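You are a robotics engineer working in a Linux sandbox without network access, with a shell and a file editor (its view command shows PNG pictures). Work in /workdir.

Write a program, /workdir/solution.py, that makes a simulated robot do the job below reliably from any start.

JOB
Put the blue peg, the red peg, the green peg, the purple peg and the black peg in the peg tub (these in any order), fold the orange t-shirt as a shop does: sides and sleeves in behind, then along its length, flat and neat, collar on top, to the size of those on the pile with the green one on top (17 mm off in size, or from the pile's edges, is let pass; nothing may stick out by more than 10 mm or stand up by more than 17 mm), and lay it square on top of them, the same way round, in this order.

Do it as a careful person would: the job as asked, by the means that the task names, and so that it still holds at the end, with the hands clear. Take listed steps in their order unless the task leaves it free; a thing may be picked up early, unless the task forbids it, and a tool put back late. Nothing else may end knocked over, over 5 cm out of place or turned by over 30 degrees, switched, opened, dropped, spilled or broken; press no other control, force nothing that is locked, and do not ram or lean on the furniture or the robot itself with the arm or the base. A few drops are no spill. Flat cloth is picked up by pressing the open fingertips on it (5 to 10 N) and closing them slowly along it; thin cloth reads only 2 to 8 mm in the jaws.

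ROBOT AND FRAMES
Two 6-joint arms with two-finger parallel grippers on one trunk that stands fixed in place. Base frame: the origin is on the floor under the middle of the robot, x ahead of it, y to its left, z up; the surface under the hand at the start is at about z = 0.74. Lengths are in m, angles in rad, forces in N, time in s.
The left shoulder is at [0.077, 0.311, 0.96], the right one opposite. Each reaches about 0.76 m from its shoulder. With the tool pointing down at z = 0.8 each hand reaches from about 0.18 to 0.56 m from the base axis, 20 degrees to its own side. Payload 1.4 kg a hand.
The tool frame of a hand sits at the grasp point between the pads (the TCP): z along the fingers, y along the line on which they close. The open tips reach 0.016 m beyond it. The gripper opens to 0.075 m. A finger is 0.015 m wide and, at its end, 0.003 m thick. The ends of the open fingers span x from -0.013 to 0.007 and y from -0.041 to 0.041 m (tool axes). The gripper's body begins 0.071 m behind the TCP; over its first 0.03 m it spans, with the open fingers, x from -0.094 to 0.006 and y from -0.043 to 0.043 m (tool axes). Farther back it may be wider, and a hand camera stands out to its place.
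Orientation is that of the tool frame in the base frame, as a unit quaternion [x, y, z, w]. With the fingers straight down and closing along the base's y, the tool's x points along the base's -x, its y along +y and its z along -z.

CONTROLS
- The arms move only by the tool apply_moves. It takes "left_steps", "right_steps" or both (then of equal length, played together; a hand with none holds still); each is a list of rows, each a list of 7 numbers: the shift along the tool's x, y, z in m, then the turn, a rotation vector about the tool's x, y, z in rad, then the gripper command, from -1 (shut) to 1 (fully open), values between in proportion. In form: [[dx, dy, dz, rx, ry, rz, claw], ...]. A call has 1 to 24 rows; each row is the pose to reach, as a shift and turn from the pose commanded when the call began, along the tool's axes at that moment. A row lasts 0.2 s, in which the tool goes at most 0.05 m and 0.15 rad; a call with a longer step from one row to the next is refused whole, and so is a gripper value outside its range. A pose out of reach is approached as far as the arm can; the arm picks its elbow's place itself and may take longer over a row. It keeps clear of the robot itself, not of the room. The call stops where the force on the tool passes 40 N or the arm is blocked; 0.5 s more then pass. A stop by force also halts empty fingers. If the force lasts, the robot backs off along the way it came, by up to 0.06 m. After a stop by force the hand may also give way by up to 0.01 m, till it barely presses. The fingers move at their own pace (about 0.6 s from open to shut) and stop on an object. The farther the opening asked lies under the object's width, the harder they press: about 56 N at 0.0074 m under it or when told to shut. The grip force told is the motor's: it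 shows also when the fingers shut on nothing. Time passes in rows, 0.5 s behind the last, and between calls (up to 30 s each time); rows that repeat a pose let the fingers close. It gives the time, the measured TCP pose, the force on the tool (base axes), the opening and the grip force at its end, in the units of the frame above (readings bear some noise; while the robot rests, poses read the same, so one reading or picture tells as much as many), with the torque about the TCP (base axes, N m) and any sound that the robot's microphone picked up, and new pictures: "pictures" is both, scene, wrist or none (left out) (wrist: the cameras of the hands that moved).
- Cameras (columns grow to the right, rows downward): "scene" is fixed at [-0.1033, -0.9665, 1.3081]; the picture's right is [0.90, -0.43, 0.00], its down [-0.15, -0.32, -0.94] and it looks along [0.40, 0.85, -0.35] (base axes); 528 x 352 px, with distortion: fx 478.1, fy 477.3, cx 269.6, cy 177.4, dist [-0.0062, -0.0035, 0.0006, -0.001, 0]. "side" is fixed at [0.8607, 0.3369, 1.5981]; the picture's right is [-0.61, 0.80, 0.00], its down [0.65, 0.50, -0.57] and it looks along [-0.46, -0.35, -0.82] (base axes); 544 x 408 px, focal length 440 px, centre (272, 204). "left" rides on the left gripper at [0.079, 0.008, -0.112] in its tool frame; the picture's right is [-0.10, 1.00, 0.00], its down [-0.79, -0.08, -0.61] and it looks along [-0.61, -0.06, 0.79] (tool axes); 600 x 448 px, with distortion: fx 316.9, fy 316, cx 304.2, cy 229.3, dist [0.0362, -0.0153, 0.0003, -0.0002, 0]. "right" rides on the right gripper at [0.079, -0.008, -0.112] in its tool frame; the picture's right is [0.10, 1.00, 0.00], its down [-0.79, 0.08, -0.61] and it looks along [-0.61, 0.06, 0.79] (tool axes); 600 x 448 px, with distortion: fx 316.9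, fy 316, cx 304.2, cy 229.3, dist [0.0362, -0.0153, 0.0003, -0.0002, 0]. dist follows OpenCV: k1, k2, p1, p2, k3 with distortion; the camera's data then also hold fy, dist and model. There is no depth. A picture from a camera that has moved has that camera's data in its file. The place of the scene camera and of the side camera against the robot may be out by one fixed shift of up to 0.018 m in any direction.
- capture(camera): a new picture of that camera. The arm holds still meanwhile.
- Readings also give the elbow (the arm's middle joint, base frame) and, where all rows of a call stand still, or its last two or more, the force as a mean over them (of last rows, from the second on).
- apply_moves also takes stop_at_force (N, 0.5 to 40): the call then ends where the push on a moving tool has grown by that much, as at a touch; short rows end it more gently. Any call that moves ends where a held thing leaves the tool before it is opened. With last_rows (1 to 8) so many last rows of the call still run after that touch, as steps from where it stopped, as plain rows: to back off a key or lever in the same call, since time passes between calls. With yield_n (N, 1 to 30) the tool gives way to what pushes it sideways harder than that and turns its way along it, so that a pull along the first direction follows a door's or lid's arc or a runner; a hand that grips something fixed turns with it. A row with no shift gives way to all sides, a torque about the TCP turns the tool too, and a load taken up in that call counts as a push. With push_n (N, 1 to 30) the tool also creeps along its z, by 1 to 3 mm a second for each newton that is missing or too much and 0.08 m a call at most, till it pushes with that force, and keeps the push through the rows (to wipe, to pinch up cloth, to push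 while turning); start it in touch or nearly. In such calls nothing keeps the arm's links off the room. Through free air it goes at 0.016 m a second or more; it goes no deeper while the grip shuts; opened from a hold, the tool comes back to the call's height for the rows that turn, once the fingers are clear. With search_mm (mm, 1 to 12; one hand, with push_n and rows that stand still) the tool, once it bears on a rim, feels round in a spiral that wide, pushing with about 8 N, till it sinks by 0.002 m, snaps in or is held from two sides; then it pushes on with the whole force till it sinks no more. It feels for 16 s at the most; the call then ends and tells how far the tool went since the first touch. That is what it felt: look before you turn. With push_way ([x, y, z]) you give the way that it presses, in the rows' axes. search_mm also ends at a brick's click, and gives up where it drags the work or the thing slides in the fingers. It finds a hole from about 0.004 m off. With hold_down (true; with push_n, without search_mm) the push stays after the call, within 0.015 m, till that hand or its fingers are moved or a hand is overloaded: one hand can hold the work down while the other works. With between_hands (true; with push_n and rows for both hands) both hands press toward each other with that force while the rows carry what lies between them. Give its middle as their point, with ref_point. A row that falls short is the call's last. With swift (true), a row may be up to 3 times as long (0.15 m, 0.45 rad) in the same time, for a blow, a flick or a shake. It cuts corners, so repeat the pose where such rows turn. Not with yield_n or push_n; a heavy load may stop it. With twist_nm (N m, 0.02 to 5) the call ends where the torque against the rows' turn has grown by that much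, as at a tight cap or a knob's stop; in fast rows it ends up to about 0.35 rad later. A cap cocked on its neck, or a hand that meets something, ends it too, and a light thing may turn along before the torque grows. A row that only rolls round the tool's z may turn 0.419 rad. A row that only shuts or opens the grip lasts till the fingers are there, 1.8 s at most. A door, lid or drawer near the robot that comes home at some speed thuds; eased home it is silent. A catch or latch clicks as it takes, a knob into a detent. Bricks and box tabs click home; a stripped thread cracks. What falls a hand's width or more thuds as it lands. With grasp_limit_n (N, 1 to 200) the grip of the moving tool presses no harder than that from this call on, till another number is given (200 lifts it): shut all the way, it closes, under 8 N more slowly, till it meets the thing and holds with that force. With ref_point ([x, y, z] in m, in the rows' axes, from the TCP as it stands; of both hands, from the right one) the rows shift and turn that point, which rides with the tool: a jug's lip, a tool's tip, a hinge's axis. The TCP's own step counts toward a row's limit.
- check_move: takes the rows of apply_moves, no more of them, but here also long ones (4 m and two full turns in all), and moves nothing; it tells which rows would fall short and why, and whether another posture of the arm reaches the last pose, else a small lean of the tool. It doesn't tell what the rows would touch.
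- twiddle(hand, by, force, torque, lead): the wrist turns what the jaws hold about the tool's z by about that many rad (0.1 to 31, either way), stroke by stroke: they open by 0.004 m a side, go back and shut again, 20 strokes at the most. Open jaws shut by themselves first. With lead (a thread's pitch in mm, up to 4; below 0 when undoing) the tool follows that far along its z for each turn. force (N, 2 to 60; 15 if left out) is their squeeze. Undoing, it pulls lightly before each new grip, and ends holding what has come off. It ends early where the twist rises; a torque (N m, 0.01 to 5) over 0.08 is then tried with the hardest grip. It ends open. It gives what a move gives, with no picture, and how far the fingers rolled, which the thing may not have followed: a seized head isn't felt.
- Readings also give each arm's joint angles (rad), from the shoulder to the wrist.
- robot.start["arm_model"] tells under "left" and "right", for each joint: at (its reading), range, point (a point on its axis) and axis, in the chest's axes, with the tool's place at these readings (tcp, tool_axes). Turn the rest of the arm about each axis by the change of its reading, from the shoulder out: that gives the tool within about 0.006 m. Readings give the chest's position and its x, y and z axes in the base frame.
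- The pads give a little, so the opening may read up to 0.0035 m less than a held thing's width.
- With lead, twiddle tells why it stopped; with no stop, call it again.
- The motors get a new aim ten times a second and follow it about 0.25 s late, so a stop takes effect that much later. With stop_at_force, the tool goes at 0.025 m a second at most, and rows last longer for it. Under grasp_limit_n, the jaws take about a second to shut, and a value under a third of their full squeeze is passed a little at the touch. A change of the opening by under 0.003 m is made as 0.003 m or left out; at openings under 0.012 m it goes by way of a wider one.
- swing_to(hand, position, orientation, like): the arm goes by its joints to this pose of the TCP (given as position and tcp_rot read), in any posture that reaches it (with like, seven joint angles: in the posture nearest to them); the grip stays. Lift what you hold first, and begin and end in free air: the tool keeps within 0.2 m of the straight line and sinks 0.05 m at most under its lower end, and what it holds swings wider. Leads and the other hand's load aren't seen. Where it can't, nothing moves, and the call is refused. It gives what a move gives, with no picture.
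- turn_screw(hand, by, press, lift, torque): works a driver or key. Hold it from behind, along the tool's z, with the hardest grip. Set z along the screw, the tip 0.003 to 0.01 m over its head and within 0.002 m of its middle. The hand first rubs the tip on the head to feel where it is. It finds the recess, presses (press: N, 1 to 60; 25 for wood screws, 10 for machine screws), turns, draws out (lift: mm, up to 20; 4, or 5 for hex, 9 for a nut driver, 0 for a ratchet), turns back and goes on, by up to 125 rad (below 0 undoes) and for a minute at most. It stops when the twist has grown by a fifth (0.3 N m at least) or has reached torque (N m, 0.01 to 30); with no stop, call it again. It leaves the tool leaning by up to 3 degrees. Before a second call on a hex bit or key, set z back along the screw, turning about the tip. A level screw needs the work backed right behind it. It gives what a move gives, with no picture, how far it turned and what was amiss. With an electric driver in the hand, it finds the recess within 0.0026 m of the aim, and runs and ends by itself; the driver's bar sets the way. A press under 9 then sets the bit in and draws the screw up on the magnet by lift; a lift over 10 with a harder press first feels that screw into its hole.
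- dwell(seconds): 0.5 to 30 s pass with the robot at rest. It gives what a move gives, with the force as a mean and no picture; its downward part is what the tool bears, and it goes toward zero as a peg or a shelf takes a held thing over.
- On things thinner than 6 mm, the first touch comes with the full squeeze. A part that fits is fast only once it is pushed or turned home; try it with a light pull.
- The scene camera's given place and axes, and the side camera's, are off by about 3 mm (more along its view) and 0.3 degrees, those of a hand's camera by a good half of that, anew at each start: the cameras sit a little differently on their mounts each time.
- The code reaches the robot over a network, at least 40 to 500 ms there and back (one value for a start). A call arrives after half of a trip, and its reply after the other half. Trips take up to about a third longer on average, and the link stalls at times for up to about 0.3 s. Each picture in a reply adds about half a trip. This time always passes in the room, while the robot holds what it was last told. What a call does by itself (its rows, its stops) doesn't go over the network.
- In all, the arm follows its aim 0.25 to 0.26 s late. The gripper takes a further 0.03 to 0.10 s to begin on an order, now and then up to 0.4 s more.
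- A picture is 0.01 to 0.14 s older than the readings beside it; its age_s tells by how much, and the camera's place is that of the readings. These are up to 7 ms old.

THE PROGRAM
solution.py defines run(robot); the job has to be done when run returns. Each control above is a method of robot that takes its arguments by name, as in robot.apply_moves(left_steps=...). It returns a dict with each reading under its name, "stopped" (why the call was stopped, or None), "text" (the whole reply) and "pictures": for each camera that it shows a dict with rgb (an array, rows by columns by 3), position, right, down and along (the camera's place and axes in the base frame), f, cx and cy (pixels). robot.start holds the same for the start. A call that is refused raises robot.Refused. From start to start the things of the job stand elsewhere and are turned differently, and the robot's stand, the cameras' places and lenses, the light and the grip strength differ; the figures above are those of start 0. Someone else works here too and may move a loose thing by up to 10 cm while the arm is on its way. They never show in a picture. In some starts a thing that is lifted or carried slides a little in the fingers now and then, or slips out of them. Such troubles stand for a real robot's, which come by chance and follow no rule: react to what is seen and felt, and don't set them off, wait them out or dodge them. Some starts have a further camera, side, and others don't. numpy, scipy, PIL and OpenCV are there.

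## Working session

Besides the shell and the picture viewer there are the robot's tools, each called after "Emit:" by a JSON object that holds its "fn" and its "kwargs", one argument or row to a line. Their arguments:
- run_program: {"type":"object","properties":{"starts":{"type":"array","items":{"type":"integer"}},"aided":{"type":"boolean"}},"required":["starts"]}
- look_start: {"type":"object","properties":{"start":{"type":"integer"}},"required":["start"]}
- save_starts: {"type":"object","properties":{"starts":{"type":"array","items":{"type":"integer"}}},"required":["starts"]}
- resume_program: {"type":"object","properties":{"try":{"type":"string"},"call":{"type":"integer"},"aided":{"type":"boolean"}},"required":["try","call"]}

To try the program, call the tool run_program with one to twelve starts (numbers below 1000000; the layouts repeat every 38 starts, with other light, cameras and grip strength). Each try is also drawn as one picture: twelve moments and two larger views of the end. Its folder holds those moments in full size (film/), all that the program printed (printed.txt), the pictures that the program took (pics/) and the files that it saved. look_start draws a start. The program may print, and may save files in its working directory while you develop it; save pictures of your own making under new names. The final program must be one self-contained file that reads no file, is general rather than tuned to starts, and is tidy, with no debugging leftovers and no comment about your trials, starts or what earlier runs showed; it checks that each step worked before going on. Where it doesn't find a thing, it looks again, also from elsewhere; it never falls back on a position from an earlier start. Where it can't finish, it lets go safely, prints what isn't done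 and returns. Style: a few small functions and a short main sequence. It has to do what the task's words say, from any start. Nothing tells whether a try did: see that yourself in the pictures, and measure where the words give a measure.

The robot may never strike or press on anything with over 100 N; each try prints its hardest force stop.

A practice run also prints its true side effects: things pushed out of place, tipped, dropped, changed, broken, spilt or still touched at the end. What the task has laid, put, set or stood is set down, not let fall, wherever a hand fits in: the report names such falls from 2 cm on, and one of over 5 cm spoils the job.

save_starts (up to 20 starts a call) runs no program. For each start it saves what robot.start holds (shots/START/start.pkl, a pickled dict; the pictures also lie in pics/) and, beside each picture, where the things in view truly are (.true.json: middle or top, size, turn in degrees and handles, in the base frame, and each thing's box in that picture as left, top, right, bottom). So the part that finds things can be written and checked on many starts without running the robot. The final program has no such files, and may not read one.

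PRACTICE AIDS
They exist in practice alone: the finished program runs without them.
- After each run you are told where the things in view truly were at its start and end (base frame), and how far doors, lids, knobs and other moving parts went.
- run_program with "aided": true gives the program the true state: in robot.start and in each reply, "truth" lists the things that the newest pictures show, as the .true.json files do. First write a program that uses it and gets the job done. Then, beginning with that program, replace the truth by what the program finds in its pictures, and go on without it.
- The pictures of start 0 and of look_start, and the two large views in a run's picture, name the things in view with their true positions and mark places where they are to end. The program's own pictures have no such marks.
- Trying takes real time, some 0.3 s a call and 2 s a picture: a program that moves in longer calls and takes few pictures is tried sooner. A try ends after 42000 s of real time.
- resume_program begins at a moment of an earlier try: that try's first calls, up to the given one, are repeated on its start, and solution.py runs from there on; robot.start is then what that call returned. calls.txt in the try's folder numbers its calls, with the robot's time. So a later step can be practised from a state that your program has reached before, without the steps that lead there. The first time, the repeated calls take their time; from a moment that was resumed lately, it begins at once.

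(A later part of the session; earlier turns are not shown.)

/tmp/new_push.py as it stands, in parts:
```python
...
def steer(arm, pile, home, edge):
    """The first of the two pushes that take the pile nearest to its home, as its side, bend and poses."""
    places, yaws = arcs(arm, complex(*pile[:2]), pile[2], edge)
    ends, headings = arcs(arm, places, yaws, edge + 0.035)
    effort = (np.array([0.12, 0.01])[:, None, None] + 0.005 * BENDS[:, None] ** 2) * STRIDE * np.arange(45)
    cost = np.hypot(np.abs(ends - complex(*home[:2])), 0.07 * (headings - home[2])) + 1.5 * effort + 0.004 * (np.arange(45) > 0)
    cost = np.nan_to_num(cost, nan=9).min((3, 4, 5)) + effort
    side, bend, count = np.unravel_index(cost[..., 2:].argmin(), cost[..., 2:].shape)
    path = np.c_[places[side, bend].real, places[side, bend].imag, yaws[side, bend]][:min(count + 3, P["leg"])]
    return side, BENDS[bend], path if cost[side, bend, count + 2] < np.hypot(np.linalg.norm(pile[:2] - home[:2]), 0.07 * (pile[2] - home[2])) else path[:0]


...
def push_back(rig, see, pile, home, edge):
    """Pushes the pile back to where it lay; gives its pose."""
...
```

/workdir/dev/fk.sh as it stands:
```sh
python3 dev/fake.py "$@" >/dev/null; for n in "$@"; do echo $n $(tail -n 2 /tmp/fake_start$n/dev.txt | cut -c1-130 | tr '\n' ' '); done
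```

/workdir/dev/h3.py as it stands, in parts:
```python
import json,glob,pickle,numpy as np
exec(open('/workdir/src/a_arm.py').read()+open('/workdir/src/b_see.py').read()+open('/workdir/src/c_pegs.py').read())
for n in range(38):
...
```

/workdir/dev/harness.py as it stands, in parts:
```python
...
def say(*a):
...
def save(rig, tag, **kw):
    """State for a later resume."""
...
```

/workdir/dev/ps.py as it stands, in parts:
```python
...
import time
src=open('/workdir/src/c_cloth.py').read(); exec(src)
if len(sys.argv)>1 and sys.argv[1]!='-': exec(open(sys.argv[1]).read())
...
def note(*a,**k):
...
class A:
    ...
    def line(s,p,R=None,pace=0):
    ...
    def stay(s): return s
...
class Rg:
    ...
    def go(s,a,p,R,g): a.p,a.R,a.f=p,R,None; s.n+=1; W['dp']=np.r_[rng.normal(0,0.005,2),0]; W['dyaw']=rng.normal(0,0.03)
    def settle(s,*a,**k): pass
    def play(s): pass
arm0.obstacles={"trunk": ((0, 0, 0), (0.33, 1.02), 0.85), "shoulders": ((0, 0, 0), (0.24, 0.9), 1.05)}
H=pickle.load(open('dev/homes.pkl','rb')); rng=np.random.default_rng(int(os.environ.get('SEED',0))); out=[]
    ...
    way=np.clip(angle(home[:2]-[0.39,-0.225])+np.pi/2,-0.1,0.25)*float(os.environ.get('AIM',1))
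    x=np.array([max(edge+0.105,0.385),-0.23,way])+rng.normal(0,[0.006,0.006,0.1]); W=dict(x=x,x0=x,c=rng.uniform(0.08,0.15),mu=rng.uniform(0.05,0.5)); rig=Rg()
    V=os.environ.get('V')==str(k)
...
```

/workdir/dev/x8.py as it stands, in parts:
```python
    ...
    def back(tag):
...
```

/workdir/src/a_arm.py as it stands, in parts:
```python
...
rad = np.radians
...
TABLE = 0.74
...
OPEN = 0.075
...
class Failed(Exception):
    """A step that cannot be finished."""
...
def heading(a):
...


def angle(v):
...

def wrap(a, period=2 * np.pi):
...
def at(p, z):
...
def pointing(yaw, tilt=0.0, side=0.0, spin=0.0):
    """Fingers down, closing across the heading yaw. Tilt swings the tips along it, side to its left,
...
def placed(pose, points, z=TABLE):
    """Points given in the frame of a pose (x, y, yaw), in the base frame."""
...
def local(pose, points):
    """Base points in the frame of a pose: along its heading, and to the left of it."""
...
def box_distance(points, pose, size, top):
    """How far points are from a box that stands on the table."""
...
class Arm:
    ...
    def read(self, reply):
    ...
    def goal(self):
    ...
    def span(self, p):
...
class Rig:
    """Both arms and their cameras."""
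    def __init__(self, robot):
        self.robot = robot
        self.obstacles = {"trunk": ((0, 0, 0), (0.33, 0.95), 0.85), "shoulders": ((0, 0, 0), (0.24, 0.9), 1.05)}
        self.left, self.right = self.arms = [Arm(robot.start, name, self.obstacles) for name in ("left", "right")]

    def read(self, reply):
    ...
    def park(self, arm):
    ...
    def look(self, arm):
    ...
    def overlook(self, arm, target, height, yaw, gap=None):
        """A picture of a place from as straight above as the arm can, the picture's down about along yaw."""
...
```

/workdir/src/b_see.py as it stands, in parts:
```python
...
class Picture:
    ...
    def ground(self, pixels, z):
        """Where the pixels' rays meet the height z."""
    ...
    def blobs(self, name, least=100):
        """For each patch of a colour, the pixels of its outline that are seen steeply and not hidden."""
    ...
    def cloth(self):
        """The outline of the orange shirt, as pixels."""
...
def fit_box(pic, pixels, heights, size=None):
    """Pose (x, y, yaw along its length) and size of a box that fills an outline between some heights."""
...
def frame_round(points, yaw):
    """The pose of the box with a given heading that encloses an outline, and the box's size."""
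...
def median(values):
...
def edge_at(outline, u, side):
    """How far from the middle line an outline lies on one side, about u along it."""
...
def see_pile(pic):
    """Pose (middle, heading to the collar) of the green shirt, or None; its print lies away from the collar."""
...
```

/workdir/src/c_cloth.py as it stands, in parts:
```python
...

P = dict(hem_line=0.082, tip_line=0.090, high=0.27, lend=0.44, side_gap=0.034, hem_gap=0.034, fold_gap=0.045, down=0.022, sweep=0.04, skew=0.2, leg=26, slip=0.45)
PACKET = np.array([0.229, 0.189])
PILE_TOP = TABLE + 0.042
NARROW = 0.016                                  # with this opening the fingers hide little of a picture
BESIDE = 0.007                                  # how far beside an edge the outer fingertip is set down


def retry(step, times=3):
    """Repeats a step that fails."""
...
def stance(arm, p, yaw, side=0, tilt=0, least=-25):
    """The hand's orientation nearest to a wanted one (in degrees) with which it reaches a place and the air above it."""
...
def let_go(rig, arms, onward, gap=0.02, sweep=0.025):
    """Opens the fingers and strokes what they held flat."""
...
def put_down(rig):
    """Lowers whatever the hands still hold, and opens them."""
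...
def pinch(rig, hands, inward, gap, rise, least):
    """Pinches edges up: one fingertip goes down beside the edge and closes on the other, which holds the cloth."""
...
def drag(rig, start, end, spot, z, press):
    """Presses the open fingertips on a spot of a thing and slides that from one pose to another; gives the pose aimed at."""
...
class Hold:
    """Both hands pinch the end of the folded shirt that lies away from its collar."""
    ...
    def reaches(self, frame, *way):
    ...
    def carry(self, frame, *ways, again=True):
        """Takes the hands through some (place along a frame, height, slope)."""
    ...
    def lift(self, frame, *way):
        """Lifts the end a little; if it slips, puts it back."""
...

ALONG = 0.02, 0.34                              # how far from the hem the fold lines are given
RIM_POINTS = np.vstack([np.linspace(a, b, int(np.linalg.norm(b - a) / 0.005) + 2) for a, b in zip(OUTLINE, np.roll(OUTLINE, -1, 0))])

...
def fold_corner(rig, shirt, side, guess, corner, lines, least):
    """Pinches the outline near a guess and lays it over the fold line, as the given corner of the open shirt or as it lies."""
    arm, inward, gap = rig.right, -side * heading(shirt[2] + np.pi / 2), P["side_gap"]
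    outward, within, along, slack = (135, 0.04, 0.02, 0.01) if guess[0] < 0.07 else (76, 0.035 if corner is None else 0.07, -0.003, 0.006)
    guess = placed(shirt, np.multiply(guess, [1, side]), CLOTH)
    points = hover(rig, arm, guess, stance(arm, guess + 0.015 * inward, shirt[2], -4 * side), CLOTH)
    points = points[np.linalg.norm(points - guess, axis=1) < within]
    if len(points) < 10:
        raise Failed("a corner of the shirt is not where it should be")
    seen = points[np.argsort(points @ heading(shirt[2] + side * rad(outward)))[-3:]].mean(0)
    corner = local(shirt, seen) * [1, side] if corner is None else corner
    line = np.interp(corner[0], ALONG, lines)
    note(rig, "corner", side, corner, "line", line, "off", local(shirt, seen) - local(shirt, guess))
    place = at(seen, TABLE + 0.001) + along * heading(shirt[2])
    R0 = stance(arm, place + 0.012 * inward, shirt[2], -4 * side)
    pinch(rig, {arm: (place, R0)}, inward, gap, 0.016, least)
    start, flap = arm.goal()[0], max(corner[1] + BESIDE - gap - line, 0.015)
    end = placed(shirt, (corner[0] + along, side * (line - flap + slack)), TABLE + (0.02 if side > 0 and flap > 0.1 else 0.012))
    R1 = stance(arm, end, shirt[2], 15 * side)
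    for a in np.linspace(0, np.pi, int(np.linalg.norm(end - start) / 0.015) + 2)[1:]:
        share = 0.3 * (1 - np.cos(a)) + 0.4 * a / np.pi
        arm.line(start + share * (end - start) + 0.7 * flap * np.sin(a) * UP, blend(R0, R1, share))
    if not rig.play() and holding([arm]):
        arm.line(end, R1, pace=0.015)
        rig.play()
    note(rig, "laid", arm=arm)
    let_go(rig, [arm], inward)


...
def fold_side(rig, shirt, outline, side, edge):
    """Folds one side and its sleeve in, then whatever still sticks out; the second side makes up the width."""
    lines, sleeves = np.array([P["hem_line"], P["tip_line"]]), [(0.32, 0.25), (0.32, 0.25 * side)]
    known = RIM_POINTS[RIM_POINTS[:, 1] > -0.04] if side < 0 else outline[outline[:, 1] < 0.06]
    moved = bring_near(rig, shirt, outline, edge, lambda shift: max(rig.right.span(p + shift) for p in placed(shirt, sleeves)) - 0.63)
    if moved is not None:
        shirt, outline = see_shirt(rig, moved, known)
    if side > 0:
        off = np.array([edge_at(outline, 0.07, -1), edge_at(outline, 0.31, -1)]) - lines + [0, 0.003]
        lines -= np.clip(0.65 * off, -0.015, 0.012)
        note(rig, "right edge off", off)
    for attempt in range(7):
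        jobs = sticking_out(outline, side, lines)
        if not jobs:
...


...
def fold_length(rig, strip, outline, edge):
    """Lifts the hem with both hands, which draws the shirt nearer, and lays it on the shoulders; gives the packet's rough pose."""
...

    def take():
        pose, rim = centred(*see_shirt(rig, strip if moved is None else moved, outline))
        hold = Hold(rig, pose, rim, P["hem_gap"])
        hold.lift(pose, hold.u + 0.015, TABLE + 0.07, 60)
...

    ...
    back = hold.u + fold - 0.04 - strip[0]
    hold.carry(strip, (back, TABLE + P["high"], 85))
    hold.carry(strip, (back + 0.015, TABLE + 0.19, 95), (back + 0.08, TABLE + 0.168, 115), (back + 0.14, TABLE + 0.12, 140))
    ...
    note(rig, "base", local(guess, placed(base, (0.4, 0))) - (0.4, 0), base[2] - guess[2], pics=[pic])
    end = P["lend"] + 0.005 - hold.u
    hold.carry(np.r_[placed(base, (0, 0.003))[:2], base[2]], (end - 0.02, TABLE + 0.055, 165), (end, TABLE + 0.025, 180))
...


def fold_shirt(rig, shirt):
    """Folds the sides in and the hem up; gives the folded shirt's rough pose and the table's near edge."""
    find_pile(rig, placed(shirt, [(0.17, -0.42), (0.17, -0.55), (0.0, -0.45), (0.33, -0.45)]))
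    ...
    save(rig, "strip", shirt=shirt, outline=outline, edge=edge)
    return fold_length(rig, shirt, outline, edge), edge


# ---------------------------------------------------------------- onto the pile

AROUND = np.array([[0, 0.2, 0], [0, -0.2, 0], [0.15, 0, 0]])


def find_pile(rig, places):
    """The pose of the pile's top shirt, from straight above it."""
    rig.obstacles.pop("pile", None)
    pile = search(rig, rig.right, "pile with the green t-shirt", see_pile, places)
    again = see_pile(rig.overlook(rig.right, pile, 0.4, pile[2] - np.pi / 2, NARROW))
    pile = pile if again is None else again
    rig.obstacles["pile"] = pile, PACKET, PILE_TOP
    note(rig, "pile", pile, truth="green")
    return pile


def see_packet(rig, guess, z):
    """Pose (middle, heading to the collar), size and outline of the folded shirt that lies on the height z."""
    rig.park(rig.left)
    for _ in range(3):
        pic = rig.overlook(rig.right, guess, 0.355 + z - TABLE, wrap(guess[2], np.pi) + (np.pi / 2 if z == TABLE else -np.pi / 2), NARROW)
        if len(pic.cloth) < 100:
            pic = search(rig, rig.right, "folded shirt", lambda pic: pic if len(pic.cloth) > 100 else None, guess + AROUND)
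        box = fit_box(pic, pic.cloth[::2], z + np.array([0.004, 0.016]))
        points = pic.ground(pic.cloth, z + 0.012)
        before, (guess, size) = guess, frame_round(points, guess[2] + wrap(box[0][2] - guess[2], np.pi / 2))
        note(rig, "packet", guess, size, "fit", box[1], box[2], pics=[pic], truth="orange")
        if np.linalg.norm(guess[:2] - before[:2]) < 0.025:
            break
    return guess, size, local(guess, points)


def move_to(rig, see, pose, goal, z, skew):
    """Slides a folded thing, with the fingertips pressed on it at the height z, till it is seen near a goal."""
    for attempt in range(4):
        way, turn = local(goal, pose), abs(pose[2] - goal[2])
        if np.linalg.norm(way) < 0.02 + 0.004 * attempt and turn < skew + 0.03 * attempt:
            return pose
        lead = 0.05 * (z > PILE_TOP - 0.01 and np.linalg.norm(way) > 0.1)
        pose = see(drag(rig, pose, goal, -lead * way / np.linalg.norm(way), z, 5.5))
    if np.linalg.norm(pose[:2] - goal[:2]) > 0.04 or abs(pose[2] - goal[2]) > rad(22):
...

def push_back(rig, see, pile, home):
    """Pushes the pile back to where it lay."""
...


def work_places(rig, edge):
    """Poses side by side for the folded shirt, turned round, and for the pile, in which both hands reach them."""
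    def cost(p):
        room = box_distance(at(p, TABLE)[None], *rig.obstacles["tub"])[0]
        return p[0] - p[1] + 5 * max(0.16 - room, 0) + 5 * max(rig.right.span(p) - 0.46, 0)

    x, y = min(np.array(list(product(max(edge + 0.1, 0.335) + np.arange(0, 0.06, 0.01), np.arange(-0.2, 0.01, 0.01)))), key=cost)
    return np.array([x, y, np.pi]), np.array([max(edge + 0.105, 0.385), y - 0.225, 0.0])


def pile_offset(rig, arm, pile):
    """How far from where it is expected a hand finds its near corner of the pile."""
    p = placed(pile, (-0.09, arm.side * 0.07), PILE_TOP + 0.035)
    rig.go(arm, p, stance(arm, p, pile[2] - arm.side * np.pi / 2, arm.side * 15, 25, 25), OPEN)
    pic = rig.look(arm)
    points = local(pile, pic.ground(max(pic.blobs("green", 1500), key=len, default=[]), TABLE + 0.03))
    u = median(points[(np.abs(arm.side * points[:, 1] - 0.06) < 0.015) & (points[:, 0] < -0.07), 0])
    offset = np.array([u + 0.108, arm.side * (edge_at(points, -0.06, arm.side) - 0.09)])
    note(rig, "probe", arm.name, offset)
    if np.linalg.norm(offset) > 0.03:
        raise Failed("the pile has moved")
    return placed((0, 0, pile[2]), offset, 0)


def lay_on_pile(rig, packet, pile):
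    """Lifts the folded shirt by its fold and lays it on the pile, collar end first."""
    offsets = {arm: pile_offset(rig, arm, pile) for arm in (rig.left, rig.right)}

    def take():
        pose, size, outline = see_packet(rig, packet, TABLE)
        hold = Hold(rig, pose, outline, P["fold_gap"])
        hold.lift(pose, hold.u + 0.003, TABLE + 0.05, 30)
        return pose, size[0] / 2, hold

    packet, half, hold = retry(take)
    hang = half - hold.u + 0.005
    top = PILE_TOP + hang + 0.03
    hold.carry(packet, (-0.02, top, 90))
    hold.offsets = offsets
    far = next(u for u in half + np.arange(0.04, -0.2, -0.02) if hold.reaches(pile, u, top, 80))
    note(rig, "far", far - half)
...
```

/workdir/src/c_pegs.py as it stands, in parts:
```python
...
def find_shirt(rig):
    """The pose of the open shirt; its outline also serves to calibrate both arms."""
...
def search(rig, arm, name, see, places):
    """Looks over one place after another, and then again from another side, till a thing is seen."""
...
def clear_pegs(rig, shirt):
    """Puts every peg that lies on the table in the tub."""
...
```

```bash
cd /workdir; python3 - <<'E'
s=open('src/c_cloth.py').read()
def rep(a,b,n=1):
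    global s
    assert s.count(a)==n,(a,s.count(a)); s=s.replace(a,b)
rep('P = dict(hem_line=0.082, tip_line=0.090, high=0.27, lend=0.44, side_gap=0.034, hem_gap=0.034, fold_gap=0.045, down=0.022, sweep=0.04, skew=0.2, leg=26, slip=0.45)\n','')
rep("BESIDE = 0.007                                  # how far beside an edge the outer fingertip is set down\n",
    "BESIDE = 0.007                                  # how far beside an edge the outer fingertip is set down\n"
    "THIN, THICK = 0.034, 0.042                      # openings for pinching an edge of the shirt, and the fold across it\n")
rep('ALONG = 0.02, 0.34                              # how far from the hem the fold lines are given\n',
    'ALONG, LINES = (0.02, 0.34), (0.082, 0.088)     # the side folds: distances from the hem, and from the middle line\n')
rep('''    arm, inward, gap = rig.right, -side * heading(shirt[2] + np.pi / 2), P["side_gap"]
    outward, within, along, slack = (135, 0.04, 0.02, 0.01) if guess[0] < 0.07 else (76, 0.035 if corner is None else 0.07, -0.003, 0.006)
''','''    arm, inward = rig.right, -side * heading(shirt[2] + np.pi / 2)
    outward, within, along, lands, slack = ((135, 0.04, 0.02, 0.02, 0.01) if guess[0] < 0.07 else
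                                            (76, 0.035 if corner is None else 0.07, -0.003, -0.011, 0.006))
''')
rep("pinch(rig, {arm: (place, R0)}, inward, gap, 0.016, least)","pinch(rig, {arm: (place, R0)}, inward, THIN, 0.016, least)")
rep("max(corner[1] + BESIDE - gap - line, 0.015)","max(corner[1] + BESIDE - THIN - line, 0.015)")
rep("end = placed(shirt, (corner[0] + along, side","end = placed(shirt, (corner[0] + lands, side")
rep('np.array([P["hem_line"], P["tip_line"]])','np.array(LINES)')
rep('P["hem_gap"]','THIN'); rep('P["high"]','0.27'); rep('P["lend"] + 0.005','0.445')
s=s[:s.index('# ---------------------------------------------------------------- onto the pile')]
s+='''# ---------------------------------------------------------------- onto the pile

AROUND = np.array([[0, 0.2, 0], [0, -0.2, 0], [0.15, 0, 0]])


def find_pile(rig, places):
    """The pose of the pile's top shirt, from straight above it."""
    def see(pic):
        patch = max(pic.blobs("green", 1500), key=len, default=None)
        if patch is not None and see_pile(pic) is None:
            pic = rig.overlook(rig.right, pic.ground(patch, PILE_TOP).mean(0), 0.4, -np.pi / 2, NARROW)
        return see_pile(pic)

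    rig.obstacles.pop("pile", None)
    pile = search(rig, rig.right, "pile with the green t-shirt", see, places)
    again = see_pile(rig.overlook(rig.right, pile, 0.4, pile[2] - np.pi / 2, NARROW))
    pile = pile if again is None else again
    rig.obstacles["pile"] = pile, PACKET, PILE_TOP
    note(rig, "pile", pile, truth="green")
    return pile


def see_packet(rig, guess, z):
    """Pose (middle, heading to the collar), size and outline of the folded shirt that lies on the height z."""
    rig.park(rig.left)
    for _ in range(3):
        pic = rig.overlook(rig.right, guess, 0.355 + z - TABLE, wrap(guess[2], np.pi) + (np.pi / 2 if z == TABLE else -np.pi / 2), NARROW)
        if len(pic.cloth) < 100:
            pic = search(rig, rig.right, "folded shirt", lambda pic: pic if len(pic.cloth) > 100 else None, guess + AROUND)
        box = fit_box(pic, pic.cloth[::2], z + np.array([0.004, 0.016]))
        points = pic.ground(pic.cloth, z + 0.012)
        before, (guess, size) = guess, frame_round(points, guess[2] + wrap(box[0][2] - guess[2], np.pi / 2))
        note(rig, "packet", guess, size, "fit", box[1], box[2], pics=[pic], truth="orange")
        if np.linalg.norm(guess[:2] - before[:2]) < 0.025:
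            break
    return guess, size, local(guess, points)


def move_to(rig, see, pose, goal, z, press):
    """Slides a folded thing, with the fingertips pressed on it at the height z, till it is seen near a goal."""
    for attempt in range(4):
        way, turn = local(goal, pose), abs(pose[2] - goal[2])
        if np.linalg.norm(way) < 0.02 + 0.004 * attempt and turn < 0.2 + 0.03 * attempt:
            return pose
        lead = 0.04 * (z > TABLE + 0.03 and np.linalg.norm(way) > 0.1)
        pose = see(drag(rig, pose, goal, -lead * way / np.linalg.norm(way), z, press))
    if np.linalg.norm(pose[:2] - goal[:2]) > 0.04 or abs(pose[2] - goal[2]) > rad(22):
        raise Failed(f"a folded shirt could not be slid to {np.round(goal[:2], 2)}")
    return pose


'''+open('/tmp/new_push.py').read().replace('P["leg"]','18')+'''

def work_places(rig, edge):
    """Poses side by side for the folded shirt, turned round, and for the pile, in which both hands reach them."""
    def cost(p):
        room = box_distance(at(p, TABLE)[None], *rig.obstacles["tub"])[0]
        return p[0] - p[1] + 5 * max(0.16 - room, 0) + 5 * max(rig.right.span(p) - 0.46, 0)

    x, y = min(np.array(list(product(max(edge + 0.1, 0.335) + np.arange(0, 0.06, 0.01), np.arange(-0.2, 0.01, 0.01)))), key=cost)
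    return np.array([x, y, np.pi]), np.array([max(edge + 0.105, 0.385), y - 0.228, 0.05])


def pile_offsets(rig, pile):
    """How far each hand has to go from where it reckons, to put its corner of the shirt on the pile's corner."""
    offsets = {}
    for arm in rig.arms:
        p = placed(pile, (-0.09, arm.side * 0.07), PILE_TOP + 0.035)
        rig.go(arm, p, stance(arm, p, pile[2] - arm.side * np.pi / 2, arm.side * 15, 25, 25), OPEN)
        pic = rig.look(arm)
        points = local(pile, pic.ground(max(pic.blobs("green", 1500), key=len, default=[]), TABLE + 0.03))
        u = median(points[(np.abs(arm.side * points[:, 1] - 0.06) < 0.015) & (points[:, 0] < -0.07), 0])
        offsets[arm] = np.array([u + 0.108, arm.side * (edge_at(points, -0.06, arm.side) - 0.09)])
        note(rig, "probe", arm.name, offsets[arm])
        if np.linalg.norm(offsets[arm]) > 0.03:
            raise Failed("the pile has moved")
    common = np.mean([u for u, _ in offsets.values()])
    return {arm: placed((0, 0, pile[2]), (0.3 * u + 0.55 * common + 0.0015 * arm.side - 0.002, v + 0.003 * arm.side - 0.0045), 0)
            for arm, (u, v) in offsets.items()}


def lay_on_pile(rig, packet, pile, offsets):
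    """Lifts the folded shirt by its fold and lays it on the pile, collar end first."""
    def take():
        pose, size, outline = see_packet(rig, packet, TABLE)
        hold = Hold(rig, pose, outline, THICK)
        hold.lift(pose, hold.u + 0.003, TABLE + 0.05, 30)
        return pose, size[0] / 2, hold

    packet, half, hold = retry(take)
    hang = half - hold.u + 0.005
    top = PILE_TOP + hang + 0.03
    hold.carry(packet, (-0.02, top, 90))
    hold.offsets = offsets
    far = next((u for u in half + np.arange(0.04, -0.2, -0.02) if hold.reaches(pile, u, top, 80)), 0)
    note(rig, "far", far - half)
    hold.carry(pile, (far, top, 80), (far - 0.01, top - 0.055, 75))
    hold.carry(pile, (half - 0.07, PILE_TOP + 0.6 * hang, 50), (hold.u + 0.03, PILE_TOP + 0.05, 20), (hold.u, PILE_TOP + 0.022, 0))
    rig.settle(*rig.arms)
    note(rig, "down", arm=rig.left)
    note(rig, "down", arm=rig.right)
    let_go(rig, rig.arms, -heading(pile[2]), 0.025, 0.04)


def stack(rig, packet, edge):
    """Brings the pile within reach of both hands, lays the folded shirt over onto it, and pushes it back."""
    turned, near = work_places(rig, edge)
    packet = move_to(rig, lambda guess: see_packet(rig, guess, TABLE)[0], packet, turned, TABLE + 0.015, 5.5)
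    home = pile = find_pile(rig, [rig.obstacles["pile"][0]])

    def see(guess):
        return see_packet(rig, guess, PILE_TOP)[0] if covered else find_pile(rig, [guess, home])

    covered = False
    try:
        pile = move_to(rig, see, pile, near, PILE_TOP - 0.003, 6.5)
        try:
            offsets = pile_offsets(rig, pile)
        except Failed:
            rig.park(rig.left)
            pile = move_to(rig, see, see(pile), near, PILE_TOP - 0.003, 6.5)
            offsets = pile_offsets(rig, pile)
        save(rig, "near", packet=packet, pile=pile, home=home)
        lay_on_pile(rig, packet, pile, offsets)
        covered = True
        packet, size, outline = see_packet(rig, pile, PILE_TOP)
        note(rig, "LAID", local(pile, packet), np.degrees(packet[2] - pile[2]), size)
        save(rig, "laid", packet=packet, pile=pile, home=home)
    finally:
        put_down(rig)
        rig.park(rig.left)
        end = push_back(rig, see, pile if covered else see(pile), home, edge)
    edges = np.abs(np.percentile(local(pile, placed(packet, outline)), [1, 99], axis=0)) - PACKET / 2
    if max(np.abs(edges).max(), np.abs(size - PACKET).max()) > 0.017:
        raise Failed(f"the shirt measures {np.round(size, 3)} m and lies up to {np.abs(edges).max():.3f} m off the pile's edges")
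    if np.linalg.norm(end[:2] - home[:2]) > 0.05 or abs(end[2] - home[2]) > rad(30):
        raise Failed("the pile is not back in its place")
'''
rep('''    return fold_length(rig, shirt, outline, edge), edge
''','''    packet, size, _ = see_packet(rig, fold_length(rig, shirt, outline, edge), TABLE)
    if np.abs(size - PACKET).max() > 0.04:
        raise Failed(f"the folded shirt measures {np.round(size, 3)} m")
    return packet, edge
''')
rep("gives the folded shirt's rough pose and the table's near edge","gives the folded shirt's pose and the table's near edge")
open('src/c_cloth.py','w').write(s)
a=open('src/a_arm.py').read(); a=a.replace('(0.33, 0.95), 0.85','(0.33, 1.02), 0.85'); open('src/a_arm.py','w').write(a)
E
cat > src/d_main.py <<'E'


# ---------------------------------------------------------------- the job

def run(robot):
    rig = Rig(robot)
    to_do = ["put the pegs in the tub", "fold the t-shirt", "lay it square on the pile"]
    try:
        rig.park(rig.left)
        shirt = find_shirt(rig)
        clear_pegs(rig, shirt)
        to_do.pop(0)
        packet, edge = fold_shirt(rig, shirt)
        save(rig, "packet", packet=packet, edge=edge)
        to_do.pop(0)
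        stack(rig, packet, edge)
    except (Failed, robot.Refused) as reason:
        note(rig, "NOT DONE", to_do, reason)
        print(f"Not done: {'; '.join(to_do)} ({reason}).")
    with suppress(Failed, robot.Refused):
        put_down(rig)
        for arm in rig.arms:
            rig.park(arm)
E
cat > dev/x11.py <<'E'

def experiment(robot):
    say(time.ctime())
    job(robot)
    say('FINISHED')
E
cat > build.sh <<'E'
# dev build: sh build.sh x11
(cat src/a_arm.py src/b_see.py src/c_pegs.py src/c_cloth.py; sed 's/^def run(/def job(/' src/d_main.py; cat dev/harness.py dev/$1.py) > solution.py
E
sh build.sh x11; sed -i "s/^P\['leg'\].*//" dev/ps.py; REP=2 python3 dev/ps.py - | tail -4; sh dev/fk.sh 1 11 24 12
```

```text
9 [ 0.56 -0.78  0.05] from [ 0.41 -0.22  0.25] edge 0.30 c 0.14 mu 0.35 err [-6. 52. -3.] pushes 3 0.6
mean [12.2  4.7  3.2] max [52.6 18.6  5. ]
1 [534.0| 12] #265 home [0.0116 0.0109] 11.203 [538.8| 12] FINISHED
11 [572.8| 26] #282 home [0.0086 0.0113] 11.3844 [577.2| 26] FINISHED
24 [593.2| 41] #299 home [ 0.0196 -0.008 ] 15.9068 [597.2| 41] FINISHED
12 [528.2| 53] #272 home [0.0105 0.0092] -0.9074 [531.8| 53] FINISHED
```

```bash
cd /workdir; python3 - <<'E'
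s=open('src/c_cloth.py').read()
i,j=s.index('BENDS = np.arange'),s.index('def push_back(')
s=s[:i]+'''BENDS = np.arange(-3, 3.1, 0.75)[:, None]       # curvatures along which two fingertips can steer the pile
STRIDES = 0.012 * np.arange(45)
SIDES = np.array([1, -1j])[:, None, None]       # which way its near and its left side are pushed; the plane is taken as complex
SPOTS = -SIDES * (PACKET[:, None, None] / 2 + 0.013j * BENDS)        # where they are pushed for each bend


def arcs(arm, place, yaw, edge, spare):
    """Where pushes take the pile, by side, bend and stride: its places (NaN if out of reach) and headings."""
    yaw = np.asarray(yaw)[..., None, None, None] + BENDS * STRIDES * np.abs(SIDES)
    ahead = SIDES * np.exp(1j * yaw)
    place = np.asarray(place)[..., None, None, None] + STRIDES[1] * (np.cumsum(ahead, -1) - ahead)
    spot = place + SPOTS * np.exp(1j * yaw)
    out, camera = spot - complex(*arm.points[0, :2]), spot - 0.2 * ahead
    fits = np.abs(out) + spare < 0.505 + 0.175 * np.maximum(np.cos(np.angle(out / ahead)), -0.3)
    fits &= (spot.real - spare > edge + 0.04) & ((camera.real - spare > 0.2) | (camera.imag + spare < -0.56))
    return np.where(np.logical_and.accumulate(fits, -1) | (STRIDES == 0), place, np.nan), yaw


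def steer(arm, pile, home, edge):
    """The first of the two pushes that take the pile nearest to its home: its way, its spot and the pile's poses."""
    def miss(place, yaw):
        return np.hypot(np.abs(place - complex(*home[:2])), 0.07 * (yaw - home[2]))

    places, yaws = arcs(arm, complex(*pile[:2]), pile[2], edge, 0)
    effort = (0.01 + 0.1 * SIDES.real + 0.005 * BENDS ** 2) * STRIDES
    cost = miss(*arcs(arm, places, yaws, edge, 0.035)) + 1.5 * effort + 0.004 * (STRIDES > 0)
    cost = np.nan_to_num(cost, nan=9).min((3, 4, 5)) + effort + (STRIDES < 0.02)
    side, bend, last = np.unravel_index(cost.argmin(), cost.shape)
    path = np.c_[places[side, bend].real, places[side, bend].imag, yaws[side, bend]][:min(last + 1, 18)]
    if cost.min() < miss(complex(*pile[:2]), pile[2]):
        return SIDES[side, 0, 0], SPOTS[side, bend, 0], path
    return None


def push(rig, way, spot, path, height):
    """Pushes a side of the pile with the open fingertips, as far along a path as the hand gets; gives the pose aimed at."""
    arm = rig.right
    rig.obstacles.pop("pile", None)

    def poses(flip, tilt):
        stops = [(path[0], spot - 0.05 * way, 0.03), (path[0], spot - 0.025 * way, 0), *((pose, spot - 0.004 * way, 0) for pose in path)]
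        hands = [(placed(pose, (c.real, c.imag), TABLE + height + up), pointing(pose[2] + np.angle(flip * way), rad(tilt)))
                 for pose, c, up in stops]
        return list(takewhile(lambda hand: arm.reaches(*hand), hands))

    hands = max(poses(-1, -30), poses(-1, -15), poses(1, 45), key=len)
    note(rig, "push", np.angle(way), np.array([spot.real, spot.imag]), path[0], "to", path[max(len(hands) - 3, 0)], "of", len(path), len(hands) - 2)
    if len(hands) < 4:
        return path[0]
    rig.go(arm, *hands[0], OPEN)
    arm.line(*hands[1], pace=0.015)
    rig.settle(arm, within=0.003)
    for p, R in hands[2:]:
        arm.line(p, R, pace=0.015)
    arm.stay()
    rig.play()
    note(rig, "pushed", arm=arm, snap=True)
    arm.line(at(arm.pose()[0], p[2] + 0.015) - 0.025 * heading(path[len(hands) - 3, 2] + np.angle(way)))
    rig.play()
    return path[len(hands) - 3]


'''+s[j:]
i,j=s.index('def push_back('),s.index('def work_places(')
s=s[:i]+'''def push_back(rig, see, pile, home, edge):
    """Pushes the pile back to where it lay; gives its pose."""
    for attempt in range(8):
        note(rig, "home", local(pile, home), np.degrees(pile[2] - home[2]))
        there = np.linalg.norm(pile[:2] - home[:2]) < 0.016 + 0.002 * attempt and abs(pile[2] - home[2]) < 0.3
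        plan = None if there else steer(rig.right, pile, home, edge)
        if plan is None:
            break
        pile = see(push(rig, *plan, 0.014 + 0.001 * attempt))
    return pile


'''+s[j:]
open('src/c_cloth.py','w').write(s)
E
sed -i "s/way=np.clip.*/way=0.0/; s/rng.normal(0,\[0.006,0.006,0.1\])/rng.normal(0,[0.006,0.006,0.13])/" dev/ps.py
(REP=8 SEED=1 python3 dev/ps.py - | cut -c1-170) & (REP=8 SEED=2 python3 dev/ps.py - | cut -c1-170 > /tmp/b.txt); wait; echo; cat /tmp/b.txt
```

```text
1 [ 0.42 -0.59 -0.49] from [ 0.38 -0.23 -0.01] edge 0.26 c 0.10 mu 0.44 err [-6.  9. 20.] pushes 2 0.6
6 [ 0.5  -0.69 -0.35] from [ 0.39 -0.23 -0.27] edge 0.27 c 0.12 mu 0.32 err [-7. 10. 22.] pushes 3 0.8
mean [10.4  5.7  3.3] max [30.3 22.4  6. ]

1 [ 0.42 -0.59 -0.49] from [ 0.37 -0.24 -0.12] edge 0.23 c 0.10 mu 0.12 err [ 0.  1. 28.] pushes 3 0.8
6 [ 0.5  -0.69 -0.35] from [ 0.4  -0.24 -0.05] edge 0.29 c 0.09 mu 0.14 err [ 2.  1. 21.] pushes 3 0.8
34 [ 0.51 -0.5  -0.07] from [ 0.38 -0.21 -0.33] edge 0.26 c 0.09 mu 0.27 err [  3. -20.  22.] pushes 3 0.6
35 [ 0.52 -0.59 -0.03] from [ 0.38 -0.24 -0.35] edge 0.28 c 0.11 mu 0.26 err [-179.  -14.    5.] pushes 3 0.7
mean [12.   5.4  3.3] max [179.8  27.9   6. ]
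```

```bash
cd /workdir; sed -i 's/0.07 \* (yaw - home\[2\])/0.1 * (yaw - home[2])/' src/c_cloth.py; sh build.sh x11; (sh dev/fk.sh 12 16 28 30 13 22 > /tmp/a.txt) & sh dev/fk.sh 23 2 3 4 5 ; wait; cat /tmp/a.txt; grep -h 'NOT DONE' /tmp/fake_start{12,16,28,30,13,22,23,2,3,4,5}/dev.txt | cut -c1-200
```

```text
23 [554.4| 15] #272 home [-0.0119 -0.0013] 0.6947 [559.2| 15] FINISHED
2 [539.2| 29] #273 home [0.0077 0.0018] 6.0032 [543.2| 30] FINISHED
3 [557.4| 44] #278 home [-0.0041 0.0139] -1.8091 [561.4| 44] FINISHED
4 [508.4| 55] #262 home [0.0129 0.0077] -2.0141 [512.0| 56] FINISHED
5 [525.4| 68] #263 home [-0.001 0.004] -0.2968 [529.4| 68] FINISHED
12 [528.2| 15] #272 home [0.0117 0.0076] 2.1541 [531.8| 15] FINISHED
16 [528.8| 31] #270 home [-0.0062 0.0123] -5.399 [531.6| 31] FINISHED
28 [543.6| 45] #267 home [0.0044 0.0081] 4.8914 [548.0| 45] FINISHED
30 [548.8| 58] #276 home [-0.0133 0.0064] 0.9983 [552.8| 58] FINISHED
13 [514.0| 69] #268 home [0.0009 0.0019] -2.2015 [517.6| 69] FINISHED
22 [508.0| 81] #259 home [0.003 0.0084] -3.1148 [511.2| 81] FINISHED
```

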